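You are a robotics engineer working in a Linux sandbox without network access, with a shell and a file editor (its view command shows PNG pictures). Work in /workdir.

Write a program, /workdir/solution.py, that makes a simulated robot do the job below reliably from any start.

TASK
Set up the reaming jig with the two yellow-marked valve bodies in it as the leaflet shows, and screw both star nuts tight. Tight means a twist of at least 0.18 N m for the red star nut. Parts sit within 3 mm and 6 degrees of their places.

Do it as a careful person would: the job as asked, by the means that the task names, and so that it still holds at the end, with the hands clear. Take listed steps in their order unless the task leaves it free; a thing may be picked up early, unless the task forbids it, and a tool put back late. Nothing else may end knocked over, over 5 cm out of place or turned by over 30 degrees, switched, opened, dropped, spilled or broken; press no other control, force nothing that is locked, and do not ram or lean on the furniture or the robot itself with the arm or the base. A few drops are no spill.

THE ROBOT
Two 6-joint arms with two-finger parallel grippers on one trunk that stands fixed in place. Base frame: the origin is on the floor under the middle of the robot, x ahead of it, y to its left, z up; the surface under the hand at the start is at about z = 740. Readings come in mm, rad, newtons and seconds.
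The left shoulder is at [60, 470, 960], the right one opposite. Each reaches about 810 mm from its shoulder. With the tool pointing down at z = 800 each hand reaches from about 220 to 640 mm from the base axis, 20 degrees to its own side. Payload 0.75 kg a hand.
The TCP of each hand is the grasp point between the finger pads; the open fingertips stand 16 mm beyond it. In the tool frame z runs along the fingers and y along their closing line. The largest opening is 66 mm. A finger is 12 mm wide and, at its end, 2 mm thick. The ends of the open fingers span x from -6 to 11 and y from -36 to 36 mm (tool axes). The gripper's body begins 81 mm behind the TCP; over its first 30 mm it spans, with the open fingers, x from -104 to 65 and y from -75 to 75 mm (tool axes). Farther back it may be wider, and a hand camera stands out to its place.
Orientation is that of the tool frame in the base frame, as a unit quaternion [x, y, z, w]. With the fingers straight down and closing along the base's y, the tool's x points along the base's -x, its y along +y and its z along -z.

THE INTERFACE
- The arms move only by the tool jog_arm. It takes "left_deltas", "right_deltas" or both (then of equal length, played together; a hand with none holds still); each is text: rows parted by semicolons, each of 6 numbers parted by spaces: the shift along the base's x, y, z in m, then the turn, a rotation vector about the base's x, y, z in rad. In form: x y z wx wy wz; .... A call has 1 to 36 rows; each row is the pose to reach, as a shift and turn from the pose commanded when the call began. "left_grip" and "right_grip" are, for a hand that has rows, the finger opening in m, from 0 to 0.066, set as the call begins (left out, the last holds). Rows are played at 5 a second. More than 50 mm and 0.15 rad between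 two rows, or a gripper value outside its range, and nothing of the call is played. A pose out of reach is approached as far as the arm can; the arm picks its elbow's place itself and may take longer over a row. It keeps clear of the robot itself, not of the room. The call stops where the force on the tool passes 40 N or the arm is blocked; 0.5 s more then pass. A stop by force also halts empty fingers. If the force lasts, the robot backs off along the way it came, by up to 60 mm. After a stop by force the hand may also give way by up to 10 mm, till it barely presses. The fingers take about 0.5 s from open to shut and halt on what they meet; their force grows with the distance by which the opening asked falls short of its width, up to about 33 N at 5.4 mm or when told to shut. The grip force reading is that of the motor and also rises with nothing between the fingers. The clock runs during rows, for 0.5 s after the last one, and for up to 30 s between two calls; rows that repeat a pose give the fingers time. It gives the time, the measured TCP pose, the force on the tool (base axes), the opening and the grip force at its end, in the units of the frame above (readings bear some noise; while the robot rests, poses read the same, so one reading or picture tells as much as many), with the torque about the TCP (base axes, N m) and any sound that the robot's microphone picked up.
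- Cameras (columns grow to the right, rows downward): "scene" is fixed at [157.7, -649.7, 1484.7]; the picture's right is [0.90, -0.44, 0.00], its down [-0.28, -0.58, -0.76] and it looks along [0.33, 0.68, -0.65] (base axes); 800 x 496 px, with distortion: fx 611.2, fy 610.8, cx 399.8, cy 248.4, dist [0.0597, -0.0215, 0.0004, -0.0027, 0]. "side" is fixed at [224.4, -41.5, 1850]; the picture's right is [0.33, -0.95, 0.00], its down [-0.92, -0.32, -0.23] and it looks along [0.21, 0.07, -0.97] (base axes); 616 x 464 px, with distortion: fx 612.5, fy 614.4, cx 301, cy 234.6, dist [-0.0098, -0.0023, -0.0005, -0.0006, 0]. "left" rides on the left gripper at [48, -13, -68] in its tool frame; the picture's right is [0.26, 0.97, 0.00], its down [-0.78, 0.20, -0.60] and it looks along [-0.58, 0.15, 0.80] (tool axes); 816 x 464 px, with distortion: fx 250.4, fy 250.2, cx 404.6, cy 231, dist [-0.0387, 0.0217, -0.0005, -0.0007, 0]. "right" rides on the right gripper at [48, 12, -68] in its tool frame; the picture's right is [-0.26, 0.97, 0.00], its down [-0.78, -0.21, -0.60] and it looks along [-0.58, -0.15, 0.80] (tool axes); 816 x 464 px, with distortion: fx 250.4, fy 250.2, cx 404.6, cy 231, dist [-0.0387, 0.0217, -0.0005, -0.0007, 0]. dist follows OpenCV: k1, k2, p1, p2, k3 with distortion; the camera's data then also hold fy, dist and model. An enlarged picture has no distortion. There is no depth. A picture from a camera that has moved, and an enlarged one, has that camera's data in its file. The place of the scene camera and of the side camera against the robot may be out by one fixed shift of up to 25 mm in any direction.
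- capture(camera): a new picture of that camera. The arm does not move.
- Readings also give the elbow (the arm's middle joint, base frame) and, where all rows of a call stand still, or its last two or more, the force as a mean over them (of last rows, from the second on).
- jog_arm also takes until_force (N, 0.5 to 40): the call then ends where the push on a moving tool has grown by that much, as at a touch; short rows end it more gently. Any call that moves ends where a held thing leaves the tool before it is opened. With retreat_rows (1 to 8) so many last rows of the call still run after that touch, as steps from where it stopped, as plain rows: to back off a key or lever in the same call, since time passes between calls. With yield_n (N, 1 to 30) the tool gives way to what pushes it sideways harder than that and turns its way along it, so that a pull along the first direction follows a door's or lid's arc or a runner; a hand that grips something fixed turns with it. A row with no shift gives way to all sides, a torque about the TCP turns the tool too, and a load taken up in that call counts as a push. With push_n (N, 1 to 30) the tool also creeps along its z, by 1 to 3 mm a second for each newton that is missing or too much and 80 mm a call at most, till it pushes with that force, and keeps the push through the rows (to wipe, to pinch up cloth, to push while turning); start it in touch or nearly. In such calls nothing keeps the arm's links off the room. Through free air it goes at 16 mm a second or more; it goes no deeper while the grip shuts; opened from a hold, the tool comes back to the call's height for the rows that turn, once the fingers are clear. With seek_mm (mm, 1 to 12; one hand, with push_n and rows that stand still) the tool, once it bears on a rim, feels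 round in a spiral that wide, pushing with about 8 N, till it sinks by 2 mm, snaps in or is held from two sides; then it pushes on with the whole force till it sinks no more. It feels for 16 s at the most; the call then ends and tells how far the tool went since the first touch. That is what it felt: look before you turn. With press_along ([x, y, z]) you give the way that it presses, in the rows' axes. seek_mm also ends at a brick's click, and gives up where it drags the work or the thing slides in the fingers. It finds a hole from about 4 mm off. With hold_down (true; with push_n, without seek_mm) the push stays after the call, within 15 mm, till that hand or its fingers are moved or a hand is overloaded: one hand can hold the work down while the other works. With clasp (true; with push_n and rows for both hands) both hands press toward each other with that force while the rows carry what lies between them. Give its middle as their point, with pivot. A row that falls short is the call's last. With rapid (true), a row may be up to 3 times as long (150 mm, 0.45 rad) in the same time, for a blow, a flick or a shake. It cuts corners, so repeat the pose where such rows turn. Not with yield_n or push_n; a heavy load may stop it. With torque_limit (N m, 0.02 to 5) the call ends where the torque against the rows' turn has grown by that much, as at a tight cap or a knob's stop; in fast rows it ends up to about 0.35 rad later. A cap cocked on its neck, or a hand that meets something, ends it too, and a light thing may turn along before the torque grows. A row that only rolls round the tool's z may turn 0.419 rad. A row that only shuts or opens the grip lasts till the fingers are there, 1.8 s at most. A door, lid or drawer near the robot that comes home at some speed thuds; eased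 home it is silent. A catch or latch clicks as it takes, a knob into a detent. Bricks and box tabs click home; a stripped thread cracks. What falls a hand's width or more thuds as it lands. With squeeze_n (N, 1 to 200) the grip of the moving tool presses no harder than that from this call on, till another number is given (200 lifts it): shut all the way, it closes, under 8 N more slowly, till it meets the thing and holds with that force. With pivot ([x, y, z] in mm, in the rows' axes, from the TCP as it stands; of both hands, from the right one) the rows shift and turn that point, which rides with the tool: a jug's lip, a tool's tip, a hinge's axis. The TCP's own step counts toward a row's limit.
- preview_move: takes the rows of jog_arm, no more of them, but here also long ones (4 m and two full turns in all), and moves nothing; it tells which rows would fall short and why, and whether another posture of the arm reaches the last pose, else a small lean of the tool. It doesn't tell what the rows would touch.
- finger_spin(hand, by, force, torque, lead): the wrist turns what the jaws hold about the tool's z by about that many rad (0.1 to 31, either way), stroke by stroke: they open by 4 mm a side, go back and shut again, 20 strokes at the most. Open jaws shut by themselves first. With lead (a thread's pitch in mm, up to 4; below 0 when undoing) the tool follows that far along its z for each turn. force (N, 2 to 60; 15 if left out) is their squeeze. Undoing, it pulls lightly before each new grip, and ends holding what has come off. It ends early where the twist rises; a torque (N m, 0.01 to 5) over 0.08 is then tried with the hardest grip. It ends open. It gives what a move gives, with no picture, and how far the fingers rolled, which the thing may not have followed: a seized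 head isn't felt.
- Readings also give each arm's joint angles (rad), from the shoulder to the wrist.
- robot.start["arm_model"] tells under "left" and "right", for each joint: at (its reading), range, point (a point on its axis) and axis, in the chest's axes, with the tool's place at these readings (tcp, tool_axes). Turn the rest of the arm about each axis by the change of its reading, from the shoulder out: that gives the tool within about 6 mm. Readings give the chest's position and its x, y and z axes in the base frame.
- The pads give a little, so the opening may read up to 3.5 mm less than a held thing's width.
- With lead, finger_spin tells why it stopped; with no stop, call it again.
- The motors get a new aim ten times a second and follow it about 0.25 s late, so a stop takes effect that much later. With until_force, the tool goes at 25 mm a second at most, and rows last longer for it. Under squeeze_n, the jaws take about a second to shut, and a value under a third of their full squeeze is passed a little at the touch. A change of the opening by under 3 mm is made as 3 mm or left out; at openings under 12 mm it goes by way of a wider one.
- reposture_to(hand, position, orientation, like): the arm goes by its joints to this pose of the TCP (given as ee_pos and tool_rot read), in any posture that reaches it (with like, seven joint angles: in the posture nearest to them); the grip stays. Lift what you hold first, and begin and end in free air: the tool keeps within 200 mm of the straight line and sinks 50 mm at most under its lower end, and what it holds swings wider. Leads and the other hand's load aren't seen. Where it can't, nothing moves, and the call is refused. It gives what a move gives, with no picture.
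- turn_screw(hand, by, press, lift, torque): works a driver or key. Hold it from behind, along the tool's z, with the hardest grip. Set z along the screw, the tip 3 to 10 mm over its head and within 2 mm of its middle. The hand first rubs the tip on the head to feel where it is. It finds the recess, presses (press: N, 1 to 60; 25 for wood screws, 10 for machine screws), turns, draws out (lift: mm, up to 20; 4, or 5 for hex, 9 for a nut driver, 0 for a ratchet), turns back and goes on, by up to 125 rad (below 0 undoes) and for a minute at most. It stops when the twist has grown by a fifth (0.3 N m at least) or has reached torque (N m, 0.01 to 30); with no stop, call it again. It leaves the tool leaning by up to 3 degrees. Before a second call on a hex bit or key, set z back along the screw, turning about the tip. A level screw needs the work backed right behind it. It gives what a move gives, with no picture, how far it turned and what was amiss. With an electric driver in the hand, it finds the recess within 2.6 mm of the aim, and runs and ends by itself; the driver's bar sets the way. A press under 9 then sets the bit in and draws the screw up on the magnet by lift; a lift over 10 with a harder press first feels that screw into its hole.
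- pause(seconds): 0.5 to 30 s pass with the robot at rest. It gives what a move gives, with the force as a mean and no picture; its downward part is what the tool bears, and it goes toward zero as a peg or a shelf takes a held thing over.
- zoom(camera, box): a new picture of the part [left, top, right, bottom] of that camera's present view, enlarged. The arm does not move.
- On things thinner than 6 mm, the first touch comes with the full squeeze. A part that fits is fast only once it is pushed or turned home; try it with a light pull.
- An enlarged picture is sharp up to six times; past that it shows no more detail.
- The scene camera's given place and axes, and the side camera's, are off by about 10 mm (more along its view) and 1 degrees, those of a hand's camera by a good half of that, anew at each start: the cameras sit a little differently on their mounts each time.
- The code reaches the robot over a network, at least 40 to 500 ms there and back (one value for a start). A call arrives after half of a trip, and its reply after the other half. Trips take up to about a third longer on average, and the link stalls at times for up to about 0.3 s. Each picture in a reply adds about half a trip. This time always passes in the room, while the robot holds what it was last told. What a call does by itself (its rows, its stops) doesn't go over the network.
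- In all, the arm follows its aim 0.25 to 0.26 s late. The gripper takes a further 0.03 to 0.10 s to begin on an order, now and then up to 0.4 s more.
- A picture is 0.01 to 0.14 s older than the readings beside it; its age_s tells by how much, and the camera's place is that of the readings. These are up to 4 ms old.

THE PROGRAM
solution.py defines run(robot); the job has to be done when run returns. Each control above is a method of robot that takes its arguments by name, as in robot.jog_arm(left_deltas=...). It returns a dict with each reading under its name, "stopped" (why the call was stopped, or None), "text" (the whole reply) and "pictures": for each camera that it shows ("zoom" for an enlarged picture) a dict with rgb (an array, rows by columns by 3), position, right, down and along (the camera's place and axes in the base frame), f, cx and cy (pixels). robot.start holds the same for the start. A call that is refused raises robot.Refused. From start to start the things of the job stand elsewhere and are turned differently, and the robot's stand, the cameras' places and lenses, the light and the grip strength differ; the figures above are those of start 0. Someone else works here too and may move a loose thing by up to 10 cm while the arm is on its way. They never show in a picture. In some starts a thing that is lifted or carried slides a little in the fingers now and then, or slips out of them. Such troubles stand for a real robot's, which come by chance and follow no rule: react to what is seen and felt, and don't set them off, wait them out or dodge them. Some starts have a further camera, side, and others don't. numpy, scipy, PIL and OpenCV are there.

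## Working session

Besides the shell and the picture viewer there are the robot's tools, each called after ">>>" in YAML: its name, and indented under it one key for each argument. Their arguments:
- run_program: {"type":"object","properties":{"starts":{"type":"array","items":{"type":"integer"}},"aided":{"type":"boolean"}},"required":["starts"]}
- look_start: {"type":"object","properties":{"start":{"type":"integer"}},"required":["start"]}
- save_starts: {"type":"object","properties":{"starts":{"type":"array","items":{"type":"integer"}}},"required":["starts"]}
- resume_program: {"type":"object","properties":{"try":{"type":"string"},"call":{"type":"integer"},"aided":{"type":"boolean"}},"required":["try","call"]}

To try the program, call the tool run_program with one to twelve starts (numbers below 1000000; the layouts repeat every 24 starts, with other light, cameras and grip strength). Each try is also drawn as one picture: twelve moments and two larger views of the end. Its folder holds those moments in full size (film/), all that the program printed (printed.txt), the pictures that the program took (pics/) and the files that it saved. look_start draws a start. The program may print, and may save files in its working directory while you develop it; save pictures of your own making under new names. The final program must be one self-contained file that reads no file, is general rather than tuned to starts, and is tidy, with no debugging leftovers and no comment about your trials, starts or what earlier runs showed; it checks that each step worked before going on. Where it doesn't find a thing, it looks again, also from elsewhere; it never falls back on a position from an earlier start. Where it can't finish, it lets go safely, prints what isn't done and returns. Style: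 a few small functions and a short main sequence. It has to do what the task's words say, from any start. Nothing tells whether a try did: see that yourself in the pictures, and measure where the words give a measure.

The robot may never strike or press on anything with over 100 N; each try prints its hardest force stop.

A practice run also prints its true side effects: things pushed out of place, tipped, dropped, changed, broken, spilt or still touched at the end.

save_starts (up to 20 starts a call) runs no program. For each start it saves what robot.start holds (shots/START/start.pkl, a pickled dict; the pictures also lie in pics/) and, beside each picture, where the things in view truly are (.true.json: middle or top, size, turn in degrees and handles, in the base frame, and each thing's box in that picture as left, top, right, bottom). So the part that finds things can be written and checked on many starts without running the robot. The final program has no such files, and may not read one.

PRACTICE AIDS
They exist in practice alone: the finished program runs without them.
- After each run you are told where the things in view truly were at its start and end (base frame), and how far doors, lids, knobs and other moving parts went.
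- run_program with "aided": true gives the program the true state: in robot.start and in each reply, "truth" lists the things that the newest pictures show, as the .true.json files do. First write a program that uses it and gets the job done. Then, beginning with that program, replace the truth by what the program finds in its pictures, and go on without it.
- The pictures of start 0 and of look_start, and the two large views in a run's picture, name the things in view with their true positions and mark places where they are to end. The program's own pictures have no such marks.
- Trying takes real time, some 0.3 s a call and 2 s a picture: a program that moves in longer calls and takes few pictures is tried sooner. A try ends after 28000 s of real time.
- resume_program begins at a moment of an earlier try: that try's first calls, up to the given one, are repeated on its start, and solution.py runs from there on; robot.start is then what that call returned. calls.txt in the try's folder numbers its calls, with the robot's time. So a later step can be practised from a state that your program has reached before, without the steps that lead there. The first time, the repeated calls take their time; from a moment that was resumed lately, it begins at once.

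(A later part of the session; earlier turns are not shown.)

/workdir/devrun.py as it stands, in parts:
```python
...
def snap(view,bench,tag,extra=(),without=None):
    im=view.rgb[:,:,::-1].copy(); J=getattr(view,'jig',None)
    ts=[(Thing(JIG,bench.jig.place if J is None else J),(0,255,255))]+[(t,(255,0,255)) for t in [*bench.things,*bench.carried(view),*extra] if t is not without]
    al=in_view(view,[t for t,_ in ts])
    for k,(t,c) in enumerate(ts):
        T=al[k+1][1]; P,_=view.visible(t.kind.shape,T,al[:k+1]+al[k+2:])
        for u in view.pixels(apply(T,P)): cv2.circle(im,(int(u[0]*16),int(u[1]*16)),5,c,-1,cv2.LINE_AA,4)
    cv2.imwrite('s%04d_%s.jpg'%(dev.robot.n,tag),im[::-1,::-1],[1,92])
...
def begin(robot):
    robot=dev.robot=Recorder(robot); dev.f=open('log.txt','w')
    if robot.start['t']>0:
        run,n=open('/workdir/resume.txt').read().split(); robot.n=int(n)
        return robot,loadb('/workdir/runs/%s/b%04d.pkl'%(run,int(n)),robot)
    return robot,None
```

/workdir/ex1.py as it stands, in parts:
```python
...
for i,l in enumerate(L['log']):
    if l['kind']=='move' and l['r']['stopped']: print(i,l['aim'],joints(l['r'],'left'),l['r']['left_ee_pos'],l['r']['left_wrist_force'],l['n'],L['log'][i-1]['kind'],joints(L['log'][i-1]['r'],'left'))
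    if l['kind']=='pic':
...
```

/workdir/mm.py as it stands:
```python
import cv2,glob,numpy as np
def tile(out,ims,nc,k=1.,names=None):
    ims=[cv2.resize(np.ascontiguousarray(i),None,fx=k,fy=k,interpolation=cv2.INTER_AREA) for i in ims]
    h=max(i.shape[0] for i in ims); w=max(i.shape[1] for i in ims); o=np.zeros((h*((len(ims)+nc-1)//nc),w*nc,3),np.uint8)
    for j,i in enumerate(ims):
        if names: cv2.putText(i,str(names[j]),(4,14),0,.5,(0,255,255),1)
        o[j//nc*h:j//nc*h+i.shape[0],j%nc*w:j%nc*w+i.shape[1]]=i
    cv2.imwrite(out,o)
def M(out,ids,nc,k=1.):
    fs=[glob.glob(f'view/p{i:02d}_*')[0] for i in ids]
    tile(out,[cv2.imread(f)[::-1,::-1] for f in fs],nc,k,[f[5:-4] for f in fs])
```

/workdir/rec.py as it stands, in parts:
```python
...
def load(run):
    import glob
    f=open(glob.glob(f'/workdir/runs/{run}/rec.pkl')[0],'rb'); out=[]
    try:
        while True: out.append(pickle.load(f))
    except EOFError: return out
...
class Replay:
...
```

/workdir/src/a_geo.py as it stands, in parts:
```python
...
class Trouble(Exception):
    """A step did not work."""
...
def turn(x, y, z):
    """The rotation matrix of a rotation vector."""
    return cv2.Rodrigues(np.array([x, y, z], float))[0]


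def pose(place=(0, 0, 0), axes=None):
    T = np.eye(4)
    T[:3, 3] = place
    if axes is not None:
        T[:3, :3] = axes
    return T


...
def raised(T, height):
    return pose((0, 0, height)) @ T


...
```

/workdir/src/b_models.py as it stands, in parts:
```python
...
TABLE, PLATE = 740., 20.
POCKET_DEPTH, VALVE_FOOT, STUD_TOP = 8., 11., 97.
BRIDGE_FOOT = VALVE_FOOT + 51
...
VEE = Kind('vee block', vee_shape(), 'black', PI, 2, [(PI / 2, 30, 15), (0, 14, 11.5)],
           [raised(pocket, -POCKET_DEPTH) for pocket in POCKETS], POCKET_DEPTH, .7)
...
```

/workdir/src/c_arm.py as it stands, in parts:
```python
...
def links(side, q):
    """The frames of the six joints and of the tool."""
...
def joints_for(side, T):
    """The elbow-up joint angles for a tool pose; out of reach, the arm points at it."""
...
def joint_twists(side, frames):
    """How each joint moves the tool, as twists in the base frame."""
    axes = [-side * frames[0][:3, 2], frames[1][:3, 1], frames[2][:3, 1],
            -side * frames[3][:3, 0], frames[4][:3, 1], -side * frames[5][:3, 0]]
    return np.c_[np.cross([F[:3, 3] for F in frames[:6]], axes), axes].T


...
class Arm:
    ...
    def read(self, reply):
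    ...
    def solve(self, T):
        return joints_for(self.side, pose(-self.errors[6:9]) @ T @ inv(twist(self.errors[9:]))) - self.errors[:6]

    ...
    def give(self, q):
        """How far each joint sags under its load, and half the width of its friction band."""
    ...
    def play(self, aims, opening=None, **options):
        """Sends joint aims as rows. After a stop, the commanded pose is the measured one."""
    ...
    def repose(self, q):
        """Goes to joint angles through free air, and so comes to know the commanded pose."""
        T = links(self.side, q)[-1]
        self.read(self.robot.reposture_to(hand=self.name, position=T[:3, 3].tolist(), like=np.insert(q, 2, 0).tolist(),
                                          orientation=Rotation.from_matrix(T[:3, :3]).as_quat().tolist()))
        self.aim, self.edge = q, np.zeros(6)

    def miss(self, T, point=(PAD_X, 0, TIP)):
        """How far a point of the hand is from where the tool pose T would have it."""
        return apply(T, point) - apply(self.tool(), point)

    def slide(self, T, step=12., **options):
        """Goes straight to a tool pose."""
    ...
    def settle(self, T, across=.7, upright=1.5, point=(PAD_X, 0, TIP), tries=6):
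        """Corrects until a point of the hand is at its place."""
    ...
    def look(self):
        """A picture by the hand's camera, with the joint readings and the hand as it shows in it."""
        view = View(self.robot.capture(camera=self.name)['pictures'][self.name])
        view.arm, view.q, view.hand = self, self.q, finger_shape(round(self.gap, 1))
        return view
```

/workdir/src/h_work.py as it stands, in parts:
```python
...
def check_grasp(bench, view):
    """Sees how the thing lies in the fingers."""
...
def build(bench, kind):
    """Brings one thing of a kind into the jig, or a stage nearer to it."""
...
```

>>> run_program:
  starts: [0,7]

```text
start 0: the program ran to its end; ended at 438 s after 224 calls; force stops 0; side effects: none; picture: runs/011_start0/film.png
truly, at the start (base frame, mm): black vee block middle [440.0, 266.0, 753.0], turned -36.0 degrees; black vee block middle [339.0, 455.0, 753.0], turned -50.0 degrees; black vee block middle [586.0, 361.0, 753.0], turned -173.0 degrees; black vee block middle [396.0, 320.0, 753.0], turned -159.0 degrees; black vee block middle [584.0, 189.0, 753.0], turned -132.0 degrees; black vee block middle [559.0, 239.0, 753.0], turned -32.0 degrees; blue bridge plate middle [321.0, 114.0, 746.0], turned 66.0 degrees; yellow-marked valve body middle [676.0, -318.0, 765.0], turned -8.0 degrees; guide pillar middle [510.0, 345.0, 789.0], turned -90.0 degrees; knurled guide bush middle [519.0, -195.0, 751.0], turned 137.0 degrees; thick brass washer middle [404.0, -147.0, 744.0], turned 130.0 degrees; yellow-marked valve body middle [589.0, -61.0, 765.0], turned -95.0 degrees; guide pillar middle [510.0, 295.0, 789.0], turned -90.0 degrees; knurled guide bush middle [349.0,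 -209.0, 751.0], turned 164.0 degrees; thick brass washer middle [326.0, -117.0, 744.0], turned 162.0 degrees; red star nut middle [409.0, -257.0, 750.0], turned 25.0 degrees
truly, at the end (base frame, mm): black vee block middle [470.0, 73.0, 766.0], turned 180.0 degrees; black vee block middle [474.0, -27.0, 770.0], turned 1.0 degrees; black vee block middle [470.0, 127.0, 766.0], turned 0.0 degrees; black vee block middle [470.0, 27.0, 766.0], turned 0.0 degrees; black vee block middle [443.0, 98.0, 769.0], turned -90.0 degrees; black vee block middle [443.0, 0.0, 766.0], turned -90.0 degrees; blue bridge plate middle [321.0, 114.0, 746.0], turned 66.0 degrees; yellow-marked valve body middle [676.0, -318.0, 765.0], turned -8.0 degrees; guide pillar middle [470.0, -82.0, 791.0], turned -75.0 degrees; knurled guide bush middle [519.0, -195.0, 751.0], turned 137.0 degrees; thick brass washer middle [404.0, -147.0, 744.0], turned 130.0 degrees; yellow-marked valve body middle [589.0, -61.0, 765.0], turned -95.0 degrees; guide pillar middle [414.0, 163.0, 769.0], turned 8.0 degrees; knurled guide bush middle [349.0, -209.0, 751.0], turned 164.0 degrees; thick brass washer middle [326.0, -117.0, 744.0], turned 162.0 degrees; red star nut middle [409.0, -257.0, 750.0], turned 25.0 degrees

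start 7: the program ran to its end; ended at 39 s after 28 calls; force stops 0; side effects: none; picture: runs/011_start7/film.png
truly, at the start (base frame, mm): black vee block middle [338.0, 211.0, 753.0], turned -23.0 degrees; black vee block middle [624.0, 265.0, 753.0], turned -160.0 degrees; black vee block middle [382.0, 127.0, 753.0], turned -14.0 degrees; black vee block middle [620.0, -239.0, 753.0], turned 9.0 degrees; black vee block middle [526.0, 213.0, 753.0], turned -65.0 degrees; black vee block middle [574.0, 60.0, 753.0], turned -87.0 degrees; blue bridge plate middle [370.0, -150.0, 746.0], turned -89.0 degrees; yellow-marked valve body middle [724.0, -294.0, 765.0], turned 6.0 degrees; guide pillar middle [464.0, 105.0, 789.0], turned -104.0 degrees; knurled guide bush middle [700.0, -421.0, 751.0], turned -63.0 degrees; thick brass washer middle [649.0, -329.0, 744.0], turned -133.0 degrees; yellow-marked valve body middle [431.0, -502.0, 765.0], turned 58.0 degrees; guide pillar middle [452.0, 57.0, 789.0], turned -104.0 degrees; knurled guide bush middle [310.0, -155.0, 751.0], turned -151.0 degrees; thick brass washer middle [381.0, -419.0, 744.0], turned 75.0 degrees; red star nut middle [378.0, -338.0, 750.0], turned -166.0 degrees
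truly, at the end (base frame, mm): black vee block middle [338.0, 211.0, 753.0], turned -23.0 degrees; black vee block middle [624.0, 265.0, 753.0], turned -160.0 degrees; black vee block middle [382.0, 127.0, 753.0], turned -14.0 degrees; black vee block middle [620.0, -239.0, 753.0], turned 9.0 degrees; black vee block middle [526.0, 213.0, 753.0], turned -65.0 degrees; black vee block middle [574.0, 60.0, 753.0], turned -87.0 degrees; blue bridge plate middle [370.0, -150.0, 746.0], turned -89.0 degrees; yellow-marked valve body middle [724.0, -294.0, 765.0], turned 6.0 degrees; guide pillar middle [464.0, 105.0, 789.0], turned -104.0 degrees; knurled guide bush middle [700.0, -421.0, 751.0], turned -63.0 degrees; thick brass washer middle [649.0, -329.0, 744.0], turned -133.0 degrees; yellow-marked valve body middle [431.0, -502.0, 765.0], turned 58.0 degrees; guide pillar middle [452.0, 57.0, 789.0], turned -104.0 degrees; knurled guide bush middle [310.0, -155.0, 751.0], turned -151.0 degrees; thick brass washer middle [381.0, -419.0, 744.0], turned 75.0 degrees; red star nut middle [378.0, -338.0, 750.0], turned -166.0 degrees
```

```bash
cd /workdir; tail -8 runs/011_start7/log.txt; grep -v -e settle -e ' new ' runs/011_start0/log.txt | cut -c1-190 | tail -n +14
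```

```text
                        ~~~~~~~~~~~~^^
  File "/workdir/src/g_bench.py", line 145, in survey
    best, T = find_jig(views)
              ~~~~~~~~^^^^^^^
  File "/workdir/src/d_see.py", line 159, in find_jig
    raise Trouble('the jig was not found')
a_geo.Trouble: the jig was not found

  28    34 direct [1.6, 0.6, 0.9, 2.4, 0.1, 1.0]
  28    34 MOVE vee block <340.4 462.4 739.6 y130.5 t0.1> [77.0 10.0] <482.6 -16.6 752.0 y1.3 t0.0> left 30 2.43 <346.6 467.7 769.9 y-139.5 t22.9> <482.4 -8.4 782.4 y-88.7 t23.0>
  31    51   locate <340.4 462.4 739.6 y130.5 t0.1> <340.7 462.8 738.1 y131.6 t0.1> 0.86
  34    56   gripped 29.30 30 [0.8 0.7 0.2]
  39    65    cal 0.79 [0.7 -0.6 0.3] [-0.0 -0.0 -0.2] 1.61
  39    65   in hand 0.91 [-0.3 0.3 0.6] [-0.7 -0.5 -0.2] 29.30
  47    74   lowered 0 [-0.6 1.5 -4.6] [-5.1, 5.8, 8.7]
  49    83   lowered 1.50 [-3.0 2.6 -5.6] [0.9, 0.7, 14.2]
  51    91   lowered 3.00 [-5.9 2.3 -5.4] [2.7, -0.6, 12.2]
  53   100   lowered 4.50 [-6.8 0.4 -5.5] [9.3, -7.8, 9.3]
  56   104    cal 0.80 [-0.4 0.3 0.2] [-0.0 -0.0 0.1] 0.80
  56   104   seat 0.53 [-5.9 0.1 5.3] [-1.2 1.3 3.9]
  56   104 direct [1.6, 0.6, 0.9, 0.1, 1.0]
  56   104 MOVE vee block <589.5 371.7 739.4 y8.8 t0.1> [-77.0 10.0] <479.2 137.4 752.0 y1.3 t0.0> left 30 1.58 <589.4 372.0 772.1 y98.8 t15.9> <479.2 137.0 784.7 y-88.7 t16.0>
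  60   115    cal 0.62 [-0.3 -1.1 0.3] [-0.1 -0.0 -0.1] 0.81
  60   115   locate <589.5 371.7 739.4 y8.8 t0.1> <590.9 372.0 738.4 y8.3 t0.6> 0.87
  66   122   gripped 29.40 30 [2.5 -0.2 0.3]
  70   132    cal 0.75 [0.3 -0.3 -0.4] [0.0 0.1 -0.1] 0.70
  70   132   in hand 0.77 [-0.3 0.3 -0.6] [0.4 1.2 0.0] 29.40
  75   138   lowered 0 [-1.2 -0.2 -4.5] [-3.9, 2.9, 14.8]
  77   146   lowered 1.50 [-1.0 -0.2 -4.4] [-6.8, 4.7, 15.0]
  79   153   lowered 3.00 [-0.7 -0.8 -4.0] [0.6, -2.6, 8.9]
  81   161   lowered 4.50 [-0.3 -1.3 1.1] [4.3, -5.2, 2.1]
  84   164    cal 0.74 [0.5 0.1 0.7] [0.1 0.0 0.0] 1.93
  84   164   seat 0.83 [0.3 0.1 -0.5] [0.8 -1.5 0.8]
  84   164 direct [0.6, 0.9, 0.1, 1.0]
  84   164 MOVE vee block <565.1 249.9 739.5 y149.8 t0.1> [50.0 -17.0] <455.0 9.8 752.0 y-88.7 t0.0> left 14 0.99 <564.8 250.1 768.7 y149.8 t16.0> <455.0 10.1 781.2 y91.3 t16.0>
  88   173    cal 0.78 [0.1 -0.4 -1.0] [0.0 0.1 -0.0] 1.55
  88   173   locate <565.1 249.9 739.5 y149.8 t0.1> <567.1 251.2 738.5 y149.6 t0.9> 0.78
  93   179   gripped 13.40 14 [1.4 0.1 0.4]
  97   185    cal 0.81 [-0.2 0.5 -0.1] [0.1 -0.0 -0.0] 0.88
  97   185   in hand 0.59 [2.1 -0.1 0.3] [-1.1 5.6 0.5] 13.40
 100   190   lowered 0 [-1.2 4.4 -10.1] [-5.8, 7.1, 11.5]
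 102   199   lowered 1.50 [-1.4 4.0 -9.9] [-5.7, 7.5, 16.2]
 104   208   lowered 3.00 [-1.4 5.5 -9.6] [-3.4, 3.1, 14.7]
 106   217   lowered 4.50 [-1.5 -1.3 -5.2] [-9.9, 13.9, 15.6]
 109   222    cal 0.92 [0.0 0.2 0.1] [0.2 -0.0 -0.0] 0.69
 109   222   seat 0.62 [-1.3 -0.0 1.9] [-0.9 -2.3 -0.5]
 109   222 direct [0.6, 1.3, 0.1]
 109   222 MOVE vee block <447.1 275.0 738.7 y144.7 t0.1> [23.0 10.0] <481.4 37.4 752.0 y1.3 t0.0> left 30 1.26 <446.9 274.8 771.4 y-125.3 t15.9> <481.4 37.7 784.7 y91.3 t16.0>
 113   231    cal 0.69 [0.9 0.2 0.1] [-0.0 -0.0 0.0] 1.53
 113   231   gone vee block <447.1 275.0 738.7 y144.7 t0.1>
 113   231 TROUBLE the vee block has gone
 113   231 direct [0.6, 1.5, 0.1]
 113   231 MOVE vee block <400.1 331.3 737.9 y22.7 t0.3> [23.0 10.0] <481.4 37.4 752.0 y1.3 t0.0> left 30 1.50 <400.2 330.8 770.6 y-67.2 t16.2> <481.4 37.7 784.7 y91.3 t16.0>
 116   236   locate <400.1 331.3 737.9 y22.7 t0.3> <399.8 330.3 737.7 y22.4 t0.7> 0.89
 120   241   gripped 29.40 30 [-1.3 0.8 0.1]
 124   252    cal 0.80 [0.0 -0.2 -0.2] [-0.1 -0.1 -0.0] 0.51
 124   252   in hand 0.82 [-0.5 0.1 -0.8] [0.1 0.1 -0.1] 29.40
 127   257   lowered 0 [0.6 1.2 0.8] [-3.7, 4.3, 3.4]
 130   261    cal 0.80 [-0.1 0.1 0.4] [-0.1 -0.1 0.1] 1.14
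 130   261   seat 0.82 [1.1 -0.5 -0.2] [-0.8 -1.3 -0.1]
 130   261 direct [1.8, 0.1]
 130   261 MOVE vee block <451.5 376.1 737.6 y149.7 t0.4> [-23.0 10.0] <480.4 83.4 752.0 y1.3 t0.0> left 30 1.83 <448.8 371.4 768.6 y59.7 t8.4> <480.3 88.6 783.1 y-88.7 t8.0>
 134   268    cal 0.85 [0.5 0.3 -1.1] [-0.0 0.2 0.0] 2.26
 134   268   locate <451.5 376.1 737.6 y149.7 t0.4> <451.1 373.7 738.7 y149.6 t0.2> 0.90
 139   274   gripped 29.40 30 [1.8 0.5 -0.7]
 143   285    cal 0.84 [-0.1 0.1 -0.4] [0.0 -0.0 0.0] 0.68
 143   285   in hand 0.80 [-1.3 0.4 1.0] [0.3 -0.2 -0.2] 29.40
 145   288   lowered 0 [-1.3 0.7 -3.5] [-3.6, 4.2, 14.1]
 147   296   lowered 1.50 [-1.3 0.8 -3.4] [-3.9, 3.2, 16.3]
 149   303   lowered 3.00 [-0.4 -0.4 2.4] [4.6, -4.7, 1.4]
 152   306    cal 0.85 [0.1 0.3 0.1] [0.1 0.0 -0.1] 0.55
 152   306   seat 0.84 [-0.1 -0.4 -1.1] [-0.5 1.1 0.4]
 152   306 direct [4.0]
 152   306 MOVE vee block <595.6 202.5 737.8 y49.7 t0.5> [-50.0 -17.0] <452.8 109.8 752.0 y-88.7 t0.0> left 14 3.99 <595.3 202.5 767.0 y-130.1 t15.8> <452.8 109.5 781.2 y-88.7 t16.0>
 156   312    cal 0.76 [0.1 -0.3 0.5] [-0.0 0.0 -0.0] 0.74
 156   312   locate <595.6 202.5 737.8 y49.7 t0.5> <593.1 202.9 738.2 y49.3 t1.0> 0.81
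 162   318   gripped 13.40 14 [-0.1 -0.1 0.3]
 166   324    cal 0.93 [0.2 0.3 -0.4] [0.0 -0.0 -0.0] 0.88
 166   324   in hand 0.81 [-0.6 0.1 0.1] [0.3 -0.2 0.0] 13.40
 170   329   lowered 0 [-2.3 1.3 -5.0] [1.0, -3.3, 15.9]
 172   337   lowered 1.50 [-2.3 2.6 -5.0] [0.0, -2.1, 13.0]
 174   345   lowered 3.00 [-2.0 3.3 -4.8] [-0.1, -0.7, 11.7]
 176   352   lowered 4.50 [-2.3 4.2 -5.0] [4.5, -7.3, 8.4]
 179   356    cal 0.97 [0.1 0.1 0.2] [0.0 0.0 0.0] 0.25
 179   356   seat 0.60 [-5.7 -0.6 4.9] [1.2 3.9 2.4]
 179   356 direct [0.2, 3.4]
 179   356 MOVE guide pillar <514.6 354.6 758.4 y91.7 t0.8> [132.0 10.0] <483.8 -71.6 760.0 y-88.7 t0.0> left 12 3.38 <516.4 365.9 824.9 y-104.1 t44.8> <483.6 -60.0 826.4 y-88.7 t45.0>
 183   363    cal 0.75 [0.1 -1.1 -0.2] [-0.0 0.1 -0.1] 1.18
 183   363   locate <514.6 354.6 758.4 y91.7 t0.8> <513.9 354.8 756.5 y91.7 t0.3> 0.90
 189   370   gripped 10.90 12 [0.2 -0.9 -0.3]
 193   378    cal 0.85 [0.0 0.1 -0.6] [-0.0 -0.1 0.0] 0.93
 193   378   in hand 0.80 [1.1 -0.3 -2.6] [0.2 -0.2 0.5] 10.90
 196   383   lowered 0 [-1.0 0.3 -0.4] [0.4, 1.1, 4.2]
 199   387    cal 0.83 [-0.1 0.4 -0.4] [0.0 -0.1 -0.1] 0.69
 199   387   seat 0.75 [-1.0 0.1 0.2] [0.0 0.7 -0.0]
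 199   387 direct [0.2]
 199   387 MOVE guide pillar <515.6 305.3 757.5 y91.7 t0.0> [-132.0 10.0] <477.9 192.3 760.0 y-88.7 t0.0> left 12 0.15 <516.9 304.5 828.5 y151.7 t8.0> <478.0 190.8 831.0 y91.3 t8.0>
 203   395    cal 0.86 [-0.3 -0.9 -0.9] [-0.2 0.1 -0.1] 2.49
 203   395   locate <515.6 305.3 757.5 y91.7 t0.0> <515.4 306.0 758.2 y91.7 t0.1> 0.67
 207   400   gripped 10.90 12 [0.6 -0.5 0.8]
 211   406    cal 0.65 [0.4 0.4 -0.9] [-0.2 -0.1 0.1] 5.24
 211   406   in hand 0.89 [0.1 -0.1 0.9] [-0.4 -2.1 0.1] 10.90
 215   412   lowered 0 [-5.2 6.0 -11.2] [-5.2, 1.4, 18.4]
 217   418   lowered 1.50 [-6.5 7.6 -10.6] [0.2, -2.6, 18.3]
 219   425   lowered 3.00 [-6.6 6.2 -10.0] [-2.8, -0.4, 18.6]
 221   433   lowered 4.50 [-5.3 7.0 -9.3] [-1.6, -0.4, 16.1]
 224   438    cal 0.71 [0.3 0.4 -0.2] [-0.1 -0.1 0.1] 2.03
 224   438   seat 0.24 [1.3 -8.9 10.1] [-1.8 -1.3 0.0]
```

```bash
cd /workdir; awk '/in hand/{p=1} p{print} /lowered/{p=0}' runs/011_start0/log.txt | cut -c1-100; ls runs/011_start0 | tr '\n' ' '; cat > tl.py <<'E'
import sys,glob,cv2
from mm import tile
# tl.py run nc scale crop(0/1) ids...
run,nc,k,crop=sys.argv[1],int(sys.argv[2]),float(sys.argv[3]),int(sys.argv[4])
fs=[f for i in sys.argv[5:] for f in sorted(glob.glob('/workdir/runs/%s/s%04d_*.jpg'%(run,int(i))))]
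ims=[cv2.imread(f) for f in fs]
if crop: ims=[i[150:464,200:620] for i in ims]
tile('/workdir/view/a.png',ims,nc,k,[f.split('/')[-1][1:-4] for f in fs])
E
rm -f view/a.png; python tl.py 011_start0 3 1.3 1 39 56 97 166 179 211
```

```text
  39    65   in hand 0.91 [-0.3 0.3 0.6] [-0.7 -0.5 -0.2] 29.30
  41    67    settle [1.3 1.1 -1.2]
  42    68    settle [-1.1 -1.9 -0.0]
  43    69    settle [-1.7 0.0 0.4]
  44    70    settle [1.1 -0.7 0.8]
  45    71    settle [0.6 0.6 0.1]
  46    72    settle [-0.4 1.4 -0.6]
  47    74   lowered 0 [-0.6 1.5 -4.6] [-5.1, 5.8, 8.7]
  70   132   in hand 0.77 [-0.3 0.3 -0.6] [0.4 1.2 0.0] 29.40
  72   134    settle [0.9 -1.3 0.6]
  73   135    settle [1.2 -0.6 0.8]
  74   136    settle [-0.2 -0.4 0.4]
  75   138   lowered 0 [-1.2 -0.2 -4.5] [-3.9, 2.9, 14.8]
  97   185   in hand 0.59 [2.1 -0.1 0.3] [-1.1 5.6 0.5] 13.40
  99   188    settle [0.1 -0.5 -0.0]
 100   190   lowered 0 [-1.2 4.4 -10.1] [-5.8, 7.1, 11.5]
 124   252   in hand 0.82 [-0.5 0.1 -0.8] [0.1 0.1 -0.1] 29.40
 126   254    settle [-0.7 0.1 0.1]
 127   257   lowered 0 [0.6 1.2 0.8] [-3.7, 4.3, 3.4]
 143   285   in hand 0.80 [-1.3 0.4 1.0] [0.3 -0.2 -0.2] 29.40
 145   288   lowered 0 [-1.3 0.7 -3.5] [-3.6, 4.2, 14.1]
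 166   324   in hand 0.81 [-0.6 0.1 0.1] [0.3 -0.2 0.0] 13.40
 168   326    settle [0.8 0.1 0.4]
 169   327    settle [-0.7 -0.2 -0.2]
 170   329   lowered 0 [-2.3 1.3 -5.0] [1.0, -3.3, 15.9]
 193   378   in hand 0.80 [1.1 -0.3 -2.6] [0.2 -0.2 0.5] 10.90
 195   381    settle [-0.4 -0.2 0.8]
 196   383   lowered 0 [-1.0 0.3 -0.4] [0.4, 1.1, 4.2]
 211   406   in hand 0.89 [0.1 -0.1 0.9] [-0.4 -2.1 0.1] 10.90
 213   408    settle [1.2 -0.1 1.1]
 214   409    settle [0.1 0.5 1.2]
 215   412   lowered 0 [-5.2 6.0 -11.2] [-5.2, 1.4, 18.4]
b0028.pkl b0056.pkl b0084.pkl b0109.pkl b0113.pkl b0130.pkl b0152.pkl b0179.pkl b0199.pkl b0224.pkl calls.txt film film.png log.txt pics printed.txt rec.pkl s0031_locate.jpg s0039_above.jpg s0056_seat.jpg s0060_locate.jpg s0070_above.jpg s0084_seat.jpg s0088_locate.jpg s0097_above.jpg s0109_seat.jpg s0116_locate.jpg s0124_above.jpg s0130_seat.jpg s0134_locate.jpg s0143_above.jpg s0152_seat.jpg s0156_locate.jpg s0166_above.jpg s0179_seat.jpg s0183_locate.jpg s0193_above.jpg s0199_seat.jpg s0203_locate.jpg s0211_above.jpg s0224_seat.jpg solution.py 
```

View /workdir/view/a.png

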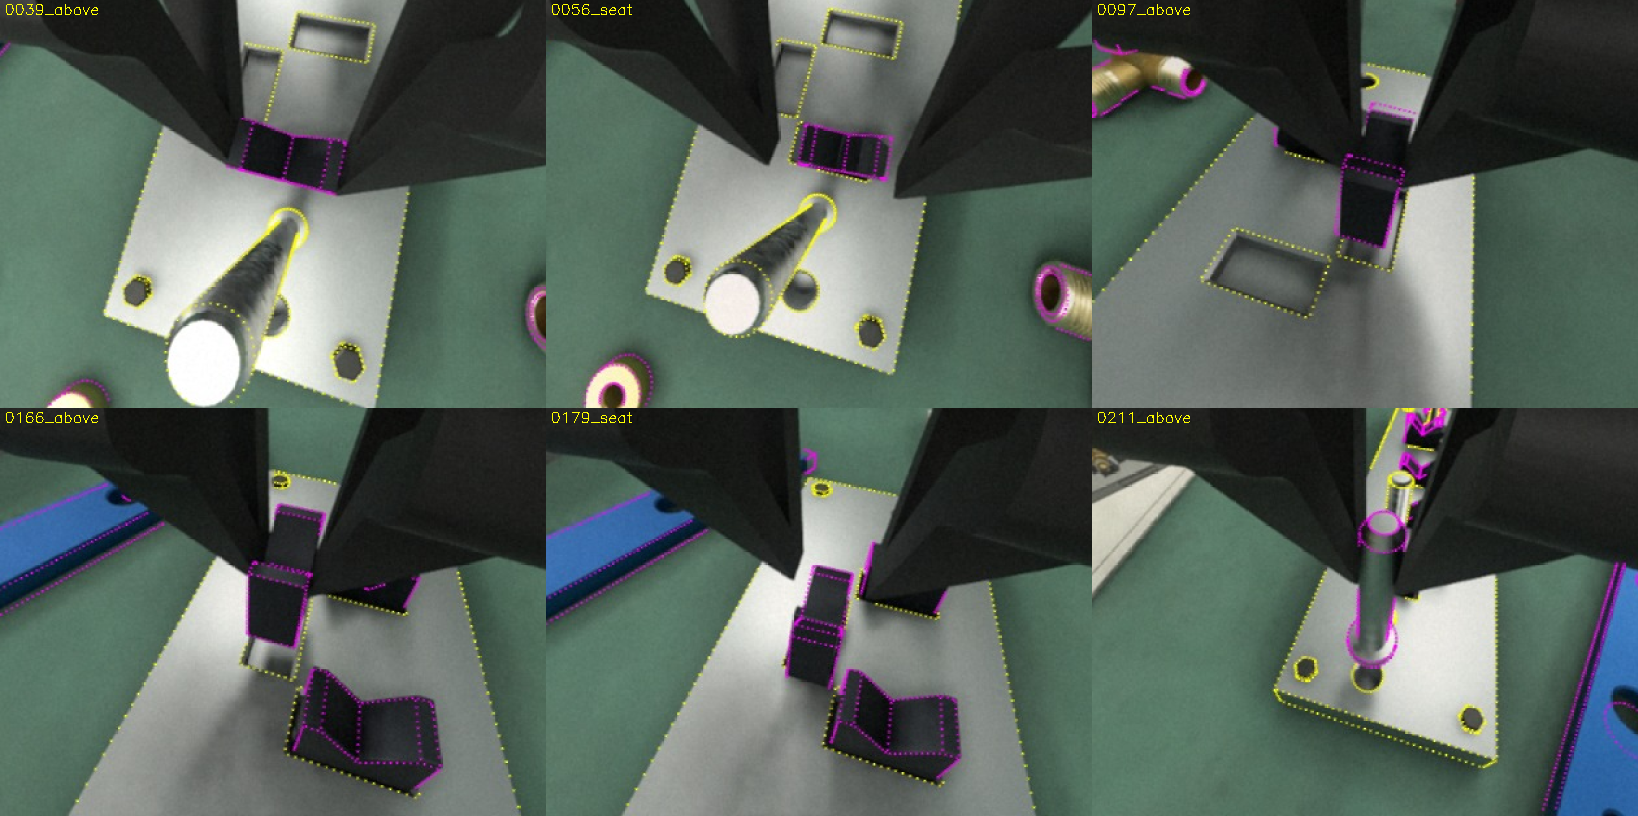

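```bash
cd /workdir; cat > aims.py <<'E'
from devrun import *
from rec import *
def aims(run,h='left'):
    L=load(run); R=Replay(run); a=Arm(R,h); T=None; out=[]
    for n,(name,k,r) in enumerate(L):
        if name=='reposture_to' and k['hand']==h: T=pose(k['position'],Rotation.from_quat(k['orientation']).as_matrix())
        elif name=='jog_arm' and h+'_deltas' in k and T is not None:
            d=np.array(k[h+'_deltas'].split(';')[-1].split(),float); T=pose(T[:3,3]+d[:3]*1000,turn(*d[3:])@T[:3,:3])
        else: continue
        a.read(r); J=joint_twists(a.side,links(a.side,a.q)); p=links(a.side,a.q)[-1][:3,3]
        F=np.array(r[h+'_wrist_force']); M=np.array(r[h+'_wrist_torque'])
        tau=(J[:3].T+np.cross(J[3:].T,p))@F/1000+J[3:].T@M
        out.append((n,joints_for(a.side,T),a.q,tau,a.give(a.q)))
    return out
if __name__=='__main__':
    np.set_printoptions(precision=1,suppress=True,linewidth=200)
    O=aims('011_start0'); E=np.array([o[1]-o[2]+o[4][0] for o in O]); TAU=np.array([o[3] for o in O])
    for j in range(6):
        c=np.polyfit(E[:,j],TAU[:,j],1); print(j,c,'res %.2f'%np.std(TAU[:,j]-np.polyval(c,E[:,j])),'range',E[:,j].min()*1000,E[:,j].max()*1000)
    for o,e in zip(O,E):
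        if 70<o[0]<83 or 211<o[0]<218: print(o[0],e*1000,o[3],o[4][1]*1000)
E
python aims.py
```

```text
0 [-59.3   0. ] res 0.42 range -13.57219463076098 10.952057770141632
1 [-82.6  -0.3] res 2.29 range -28.671500805874864 39.05648538790879
2 [-80.   -0.5] res 1.52 range -48.645210340155174 26.00043426738551
3 [-16.1   0. ] res 0.18 range -7.768821627622713 12.35809209027129
4 [-14.4   0.1] res 1.06 range -31.456089118804535 16.091027416543298
5 [-2.5  0. ] res 0.03 range -15.703691127337198 15.974149217718239
71 [  3.2  26.7 -27.7  -3.5  12.7   3.6] [-0.5  1.3  2.3  0.1  1.6  0. ] [ 2.2 14.7  5.2  3.   3.4  2.5]
72 [  1.5  25.6 -23.7  -1.   11.7   3.6] [-0.3  0.8  1.5  0.1  1.2  0. ] [ 2.2 14.8  5.2  3.   3.4  2.5]
73 [ -1.1  24.5 -23.   -0.8   9.8   3.6] [-0.4  1.2  2.2  0.1  1.6 -0. ] [ 2.2 14.8  5.2  3.   3.4  2.5]
74 [ -1.5  17.6 -10.7  -3.8   1.1  -0.4] [ 0.   0.5  1.1  0.1  1.  -0. ] [ 2.2 14.8  5.2  3.   3.4  2.5]
75 [ -3.6  34.1   3.    3.8 -14.8   5.6] [ 0.2 -7.  -2.2 -0.4  1.7 -0.1] [ 2.2 14.8  5.2  3.   3.4  2.5]
76 [ -1.7   4.9   1.    0.8 -11.8   3.7] [ 0.3 -1.6 -0.1 -0.   0.9  0. ] [ 2.2 14.8  5.2  3.   3.4  2.5]
77 [  4.1  32.9   5.8   2.2 -17.3   9.6] [ 0.4 -6.6 -1.4 -0.3  2.3 -0.1] [ 2.2 14.8  5.2  3.   3.4  2.5]
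78 [ -4.9  -1.1   8.8   3.9 -31.5   0.8] [ 0.6 -4.  -0.6 -0.1  1.8  0. ] [ 2.2 14.8  5.2  3.   3.4  2.5]
79 [ -4.4   2.7   2.5   4.5 -16.1   5.6] [ 0.9 -4.8 -2.5 -0.2  0.2 -0.1] [ 2.2 14.8  5.2  3.   3.4  2.5]
80 [ -6.8  -0.8 -11.2  -0.5 -12.5   4.8] [ 0.6 -1.   0.8  0.1  1.5 -0.1] [ 2.2 14.8  5.2  3.   3.4  2.5]
81 [-6.1 -6.4  2.1  5.  -9.9 14.5] [ 0.7 -2.2 -2.2 -0.1 -1.1 -0.1] [ 2.2 14.8  5.2  3.   3.4  2.5]
82 [-2.  -6.2 -0.9  0.3 -1.1  2.5] [ 0.8 -0.2 -1.2  0.2 -1.2 -0. ] [ 2.2 14.8  5.2  3.   3.4  2.5]
212 [ -1.3  18.  -12.1   0.4   1.2   0.4] [-0.1  0.8  2.  -0.1  1.1 -0. ] [ 2.2 13.1  5.2  3.   3.4  2.5]
213 [-7.3 13.8 -7.9  8.2 -7.7 -7.7] [-0.1  0.4  1.7 -0.1  1.2 -0. ] [ 2.2 13.2  5.2  3.   3.4  2.5]
214 [ -7.7 -16.    4.8   8.4  -6.6  -7.7] [-0.   1.  -0.4 -0.1 -0.8 -0. ] [ 2.2 13.2  5.2  3.   3.4  2.5]
215 [-6.9 39.1 10.6 -1.9 -7.5 -0.2] [ 1.  -8.3 -3.2  0.5  1.1  0. ] [ 2.2 13.2  5.2  3.   3.4  2.5]
216 [-10.5  27.2  -0.4  -1.8   1.2 -10.8] [ 0.7 -3.7 -0.2  0.3  1.3  0. ] [ 2.2 13.2  5.2  3.   3.4  2.5]
217 [-10.2  33.8  18.1  -3.6  -7.   -9.2] [ 1.  -9.2 -5.5  0.6 -0.3  0. ] [ 2.2 13.2  5.2  3.   3.4  2.5]
```

```bash
cd /workdir; cat > t5.py <<'E'
from aims import *
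np.set_printoptions(precision=0,suppress=True,linewidth=200,formatter={'float':lambda x:'%5.0f'%x})
O=aims('011_start0')
for p,o in zip(O,O[1:]):
    if 35<o[0]<48 or 66<o[0]<76 or 93<o[0]<101 or 120<o[0]<128 or 162<o[0]<171: print('%3d'%o[0],'dA',(o[1]-p[1])*1000,'dq',(o[2]-p[2])*1000,'e',(o[1]-o[2]+o[4][0])*1000)
print(O[40][2],O[40][4][0]*1000)
E
python t5.py; sed -n 1,12p runs/010_start*/log.txt | cut -c1-130
```

```text
 36 dA [  907   609 -1521    38   275  1911] dq [  913   565 -1473    31   265  1904] e [   -3    37   -49     2    14    16]
 37 dA [   -4    73   149    27  -201   -75] dq [   -8    93    90    20  -182   -49] e [    1    17    10    10    -5   -10]
 38 dA [    6     1     2     3    -0    -4] dq [    6     2    10    10    -4   -10] e [    1    17     3     3    -1    -4]
 40 dA [   -6     1    35     0   -52   -13] dq [   -1     0    41     2   -55   -14] e [   -4    18    -4     1     2    -3]
 41 dA [   -1     1   -15    -0    10     6] dq [   -1     3   -16    -1    16     1] e [   -5    15    -3     2    -3     2]
 42 dA [   -1   -33    14    -0   -11    -0] dq [   -6     0     3     1    -1     0] e [    0   -18     9     1   -13     2]
 43 dA [    7    -1     2    -4    -4     0] dq [    3    -0     3    -4   -13     6] e [    3   -18     8     0    -4    -4]
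 44 dA [    0    -1     1     7     9    -4] dq [    1    -0     0     1    11    -4] e [    2   -19     8     7    -6    -4]
 45 dA [   -0    -1     0     0   -10    -0] dq [    0    -0    -0     4    -5     0] e [    2   -19     9     3   -11    -4]
 46 dA [   -0    -1     1    -5    -0    -0] dq [    0    -1     0    -1    -5     0] e [    2   -19     9    -2    -5    -4]
 47 dA [   -5    56     3    11   -26   -11] dq [   -2     4    20    12   -30   -16] e [   -1    34    -8    -3    -2     1]
 67 dA [   -0   -42    -8   -10    41    17] dq [   -0   -32    -4    -8    34    18] e [   -3   -21   -12    -1     8     2]
 68 dA [  672   141  -686  -537   813  3811] dq [  668   105  -691  -532   816  3805] e [    1    16    -7    -2     3     8]
 69 dA [   -4    72   281    13  -343    68] dq [   -2    69   273    12  -336    73] e [   -1    20     1    -2    -4     4]
 71 dA [    7    42   -47   -16    22     5] dq [    3    36   -18   -14     5     5] e [    3    27   -28    -3    13     4]
 72 dA [    0     5    -6    -0     5     0] dq [    2     6   -10    -2     6     0] e [    1    26   -24    -1    12     4]
 73 dA [   -4     2    -5     7     2     0] dq [   -2     3    -6     7     4     0] e [   -1    24   -23    -1    10     4]
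 74 dA [   -0     0    -2    -7     0    -0] dq [    0     7   -15    -4     9     4] e [   -2    18   -11    -4     1    -0]
 75 dA [   -0    24    21    -0   -35     6] dq [    2     7     7    -8   -19     0] e [   -4    34     3     4   -15     6]
 94 dA [    4   -71   -14    -6    45     6] dq [    1   -34    -9   -12    52     9] e [    2   -20    -4    -1    -1     4]
 95 dA [  397   169  -624   171   565  -642] dq [  405   141  -627   163   566  -632] e [   -5    11     0     6    -2    -6]
 96 dA [   -4    88   123    17  -203   -44] dq [   -8    83   121    17  -208   -45] e [   -2    16     2     6     3    -5]
 98 dA [  -27   -49    94   124  -110   -97] dq [  -28    -9    81   117   -94   -96] e [   -1   -24    15    12   -12    -6]
 99 dA [    5    -4     5     4    -5    -1] dq [    0   -11    16     9   -14    -4] e [    3   -17     4     7    -4    -4]
100 dA [    0    58   -10     6   -25   -11] dq [    1     4     2    19   -24   -14] e [    3    37    -9    -5    -4    -1]
121 dA [   -0   -75     7    13    59   -19] dq [    0   -51     2    10    44   -12] e [   -4   -15     5     1     7    -3]
122 dA [  247   368 -1174   408   380 -3409] dq [  245   348 -1164   402   394 -3405] e [   -2    13    -2     4    -3    -6]
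123 dA [   -4    94   249    24  -332   -74] dq [   -6    93   240    22  -333   -75] e [   -0    14     7     5    -1    -5]
125 dA [    6    14    14     1   -29    -7] dq [   -0    14    11     5   -28   -12] e [    6    13    10     1    -3    -0]
126 dA [    1   -32     2    -7    -0     7] dq [    3     1     1    -5     0     3] e [    4   -19    11    -1    -3     3]
127 dA [   -0    54     6    11   -28   -12] dq [    0    13    17    12   -34    -8] e [    4    22     1    -1     3    -1]
163 dA [   -4   -69    -1     8    38   -11] dq [   -0   -37    -8     9    36    -7] e [   -0   -11   -12     1    13    -5]
164 dA [  252  -163   128   113   278   929] dq [  248  -158   115   111   277   916] e [    3   -18     0     2    12     8]
165 dA [   -0    86    54    -0  -114    20] dq [    0    44    68     1  -115    28] e [    2    24   -14     1    13    -0]
167 dA [   -6    23   -15     6   -12     0] dq [   -0    26    -8     4    -4    -0] e [   -3    21   -21     3     5    -0]
168 dA [   -1     1    -5    -0     8     0] dq [   -1     6   -17     3    10     0] e [   -3    15    -9    -0     3    -0]
169 dA [    0   -33    14    -6   -11     0] dq [   -0    -0    -2    -5    -1     0] e [   -3   -17     7    -1    -7    -0]
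170 dA [   -0    52     9    -0   -31     6] dq [    1     2    15    -4   -32     3] e [   -4    32     1     3    -6     3]
[    0     1     1     0     1    -1] [    0    23     6    -2     0     0]
zero 1 [  0.0   0.0   0.0   0.0   0.0   0.0] | [ -0.1   1.1  -2.4  -0.1   0.1   2.0] | [  0.5  -0.3   0.2]
zero 1 [  0.0   0.0   0.0   0.0   0.0   0.0] | [  0.0   0.1  -0.2   0.0  -0.3   0.0] | [  0.1  -0.1   0.0]
zero 1 [  0.0   0.0   0.0   0.0   0.0   0.0] | [  0.0   0.2  -0.5   0.0  -1.7   2.0] | [  0.3  -0.3   0.0]
big 3 [ 30.0  30.0 -30.0  30.0  30.0  30.0] | [ 23.9  26.2 -27.6  24.6  24.3  28.0] | [-10.0 -13.5  -4.9]
same 1 [  2.0   2.0  -2.0   2.0   2.0   2.0] | [  1.4   1.9  -2.4   0.7   4.8   0.0] | [ -0.9  -0.3  -0.2]
same 1 [  2.0   2.0  -2.0   2.0   2.0   2.0] | [  3.7   1.1  -1.2   1.6  -0.5   3.0] | [ -1.2  -1.8  -0.2]
same 1 [  2.0   2.0  -2.0   2.0   2.0   2.0] | [  1.2   0.7  -0.8   0.2   0.9   4.0] | [ -0.4  -0.4  -0.1]
same 1 [  2.0   2.0  -2.0   2.0   2.0   2.0] | [  0.5   5.3  -6.3  10.7   5.1   0.0] | [ -1.3  -2.1  -0.7]
same 1 [  2.0   2.0  -2.0   2.0   2.0   2.0] | [  0.2   0.4  -0.9   0.1   0.3   0.0] | [  0.0  -0.2   0.0]
same 1 [  2.0   2.0  -2.0   2.0   2.0   2.0] | [  4.8  -0.3   0.4   1.1  -0.0   2.0] | [ -1.9  -1.9   0.0]
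same 1 [  2.0   2.0  -2.0   2.0   2.0   2.0] | [  2.6   3.8  -3.9   1.1   6.8   1.0] | [ -1.4  -0.8  -0.7]
same 1 [  2.0   2.0  -2.0   2.0   2.0   2.0] | [  0.3   0.0  -0.1   1.9  -0.1   0.0] | [ -0.3  -0.4   0.0]
```

```bash
cd /workdir; sed -i 's/^POCKET_DEPTH, VALVE_FOOT, STUD_TOP = 8., 11., 97./POCKET_DEPTH, VALVE_FOOT, STUD_TOP = 7., 12., 99./' src/b_models.py
echo "011_start0 113" > resume.txt
cat > solution.py <<'E'
import sys; sys.path[:0]=['/workdir','/workdir/src']
from devrun import *
import h_work
def raw(arm,rows,**k):
    r=arm.robot.jog_arm(**{arm.name+'_deltas':'; '.join(' '.join('%.5f'%v for v in row) for row in rows)},**k); arm.read(r); return r
def bench_lower(arm,place,entry):
    tool,foot=place@inv(arm.grasp),arm.grasp[:3,3]; Z=np.zeros(6); dev.quiet=True
    def say(*a): dev.quiet=False; log(*a); dev.quiet=True
    A=raised(tool,entry+12); arm.slide(A); arm.slide(pose((3,-3,0))@A); q0=arm.q; a0=arm.aim
    for sgn in (1,-1):
      for i in range(14):
        q=arm.q; p=arm.tool()[:3,3]; T=pose((.6*sgn,-.6*sgn,0))@links(1,arm.aim)[-1]; a=arm.aim; arm.play([joints_for(1,T)]); say('ramp',(arm.aim-a)*1000,(arm.q-q)*1000,arm.tool()[:3,3]-p)
    arm.repose(arm.solve(A)); first=True
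    for off in [(0,0),(1.5,0),(0,-1.5),(-2.5,0),(0,2.5),(3,-3),(-3,-3)]:
      for m in ('seek','push','step'):
        B=pose((*off,0))@tool; arm.slide(raised(B,entry+2.5)); arm.settle(raised(B,entry+2.5),point=foot); t=dev.robot.t; m0=arm.miss(tool,foot)
        if m=='step':
            tr=[]
            for k in range(8):
                h=-arm.miss(tool,foot)[2]
                if h<1.5: break
                arm.slide(raised(B,max(-2,h-3.5)),touching=h<entry+1); tr.append(arm.miss(tool,foot))
            say(off,m,m0,'->',arm.miss(tool,foot),'%.0fs'%(dev.robot.t-t),*tr)
            arm.slide(raised(tool,entry+10),touching=True)
        else:
            r=raw(arm,[Z]*10,push_n=10,press_along=[0,0,-1],**(dict(seek_mm=5) if m=='seek' else dict(yield_n=1)))
            say(off,m,m0,'->',arm.miss(tool,foot),'%.0fs'%(dev.robot.t-t),r['stopped'],r['left_wrist_force'],r['text'].split('\n')[0][:260] if m=='seek' else '')
            if first: say(r['text']); first=False
            raw(arm,[(0,0,.012,0,0,0),(0,0,.03,0,0,0)]); arm.repose(arm.solve(raised(tool,entry+15)))
    view=BENCH.look(arm); dev.quiet=False; check_grasp(BENCH,view); snap(view,BENCH,'end')
    raise Trouble('end')
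h_work.lower=bench_lower
def run(robot):
    global BENCH
    robot,BENCH=begin(robot)
    try: build(BENCH,VEE)
    except Exception: log(traceback.format_exc()[-300:])
E
```

```text
(no output)
```

>>> resume_program:
  try: "011_start0"
  call: 113

```text
start 0: the program ran to its end; ended at 552 s after 238 calls; force stops 0; side effects: rj vee3 is still touched; picture: runs/012_start0/film.png
truly, at the start (base frame, mm): black vee block middle [440.0, 266.0, 753.0], turned -36.0 degrees; black vee block middle [339.0, 455.0, 753.0], turned -50.0 degrees; black vee block middle [586.0, 361.0, 753.0], turned -173.0 degrees; black vee block middle [396.0, 320.0, 753.0], turned -159.0 degrees; black vee block middle [584.0, 189.0, 753.0], turned -132.0 degrees; black vee block middle [559.0, 239.0, 753.0], turned -32.0 degrees; blue bridge plate middle [321.0, 114.0, 746.0], turned 66.0 degrees; yellow-marked valve body middle [676.0, -318.0, 765.0], turned -8.0 degrees; guide pillar middle [510.0, 345.0, 789.0], turned -90.0 degrees; knurled guide bush middle [519.0, -195.0, 751.0], turned 137.0 degrees; thick brass washer middle [404.0, -147.0, 744.0], turned 130.0 degrees; yellow-marked valve body middle [589.0, -61.0, 765.0], turned -95.0 degrees; guide pillar middle [510.0, 295.0, 789.0], turned -90.0 degrees; knurled guide bush middle [349.0, -209.0, 751.0], turned 164.0 degrees; thick brass washer middle [326.0, -117.0, 744.0], turned 162.0 degrees; red star nut middle [409.0, -257.0, 750.0], turned 25.0 degrees
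truly, at the end (base frame, mm): black vee block middle [448.0, 364.0, 753.0], turned -31.0 degrees; black vee block middle [474.0, -27.0, 770.0], turned 1.0 degrees; black vee block middle [470.0, 127.0, 766.0], turned 0.0 degrees; black vee block middle [471.0, 29.0, 783.0], turned 0.0 degrees; black vee block middle [584.0, 189.0, 753.0], turned -132.0 degrees; black vee block middle [422.0, -7.0, 767.0], turned -56.0 degrees; blue bridge plate middle [321.0, 114.0, 746.0], turned 66.0 degrees; yellow-marked valve body middle [676.0, -318.0, 765.0], turned -8.0 degrees; guide pillar middle [510.0, 345.0, 789.0], turned -90.0 degrees; knurled guide bush middle [519.0, -195.0, 751.0], turned 137.0 degrees; thick brass washer middle [404.0, -147.0, 744.0], turned 130.0 degrees; yellow-marked valve body middle [589.0, -61.0, 765.0], turned -95.0 degrees; guide pillar middle [510.0, 295.0, 789.0], turned -90.0 degrees; knurled guide bush middle [349.0, -209.0, 751.0], turned 164.0 degrees; thick brass washer middle [326.0, -117.0, 744.0], turned 162.0 degrees; red star nut middle [409.0, -257.0, 750.0], turned 25.0 degrees
```

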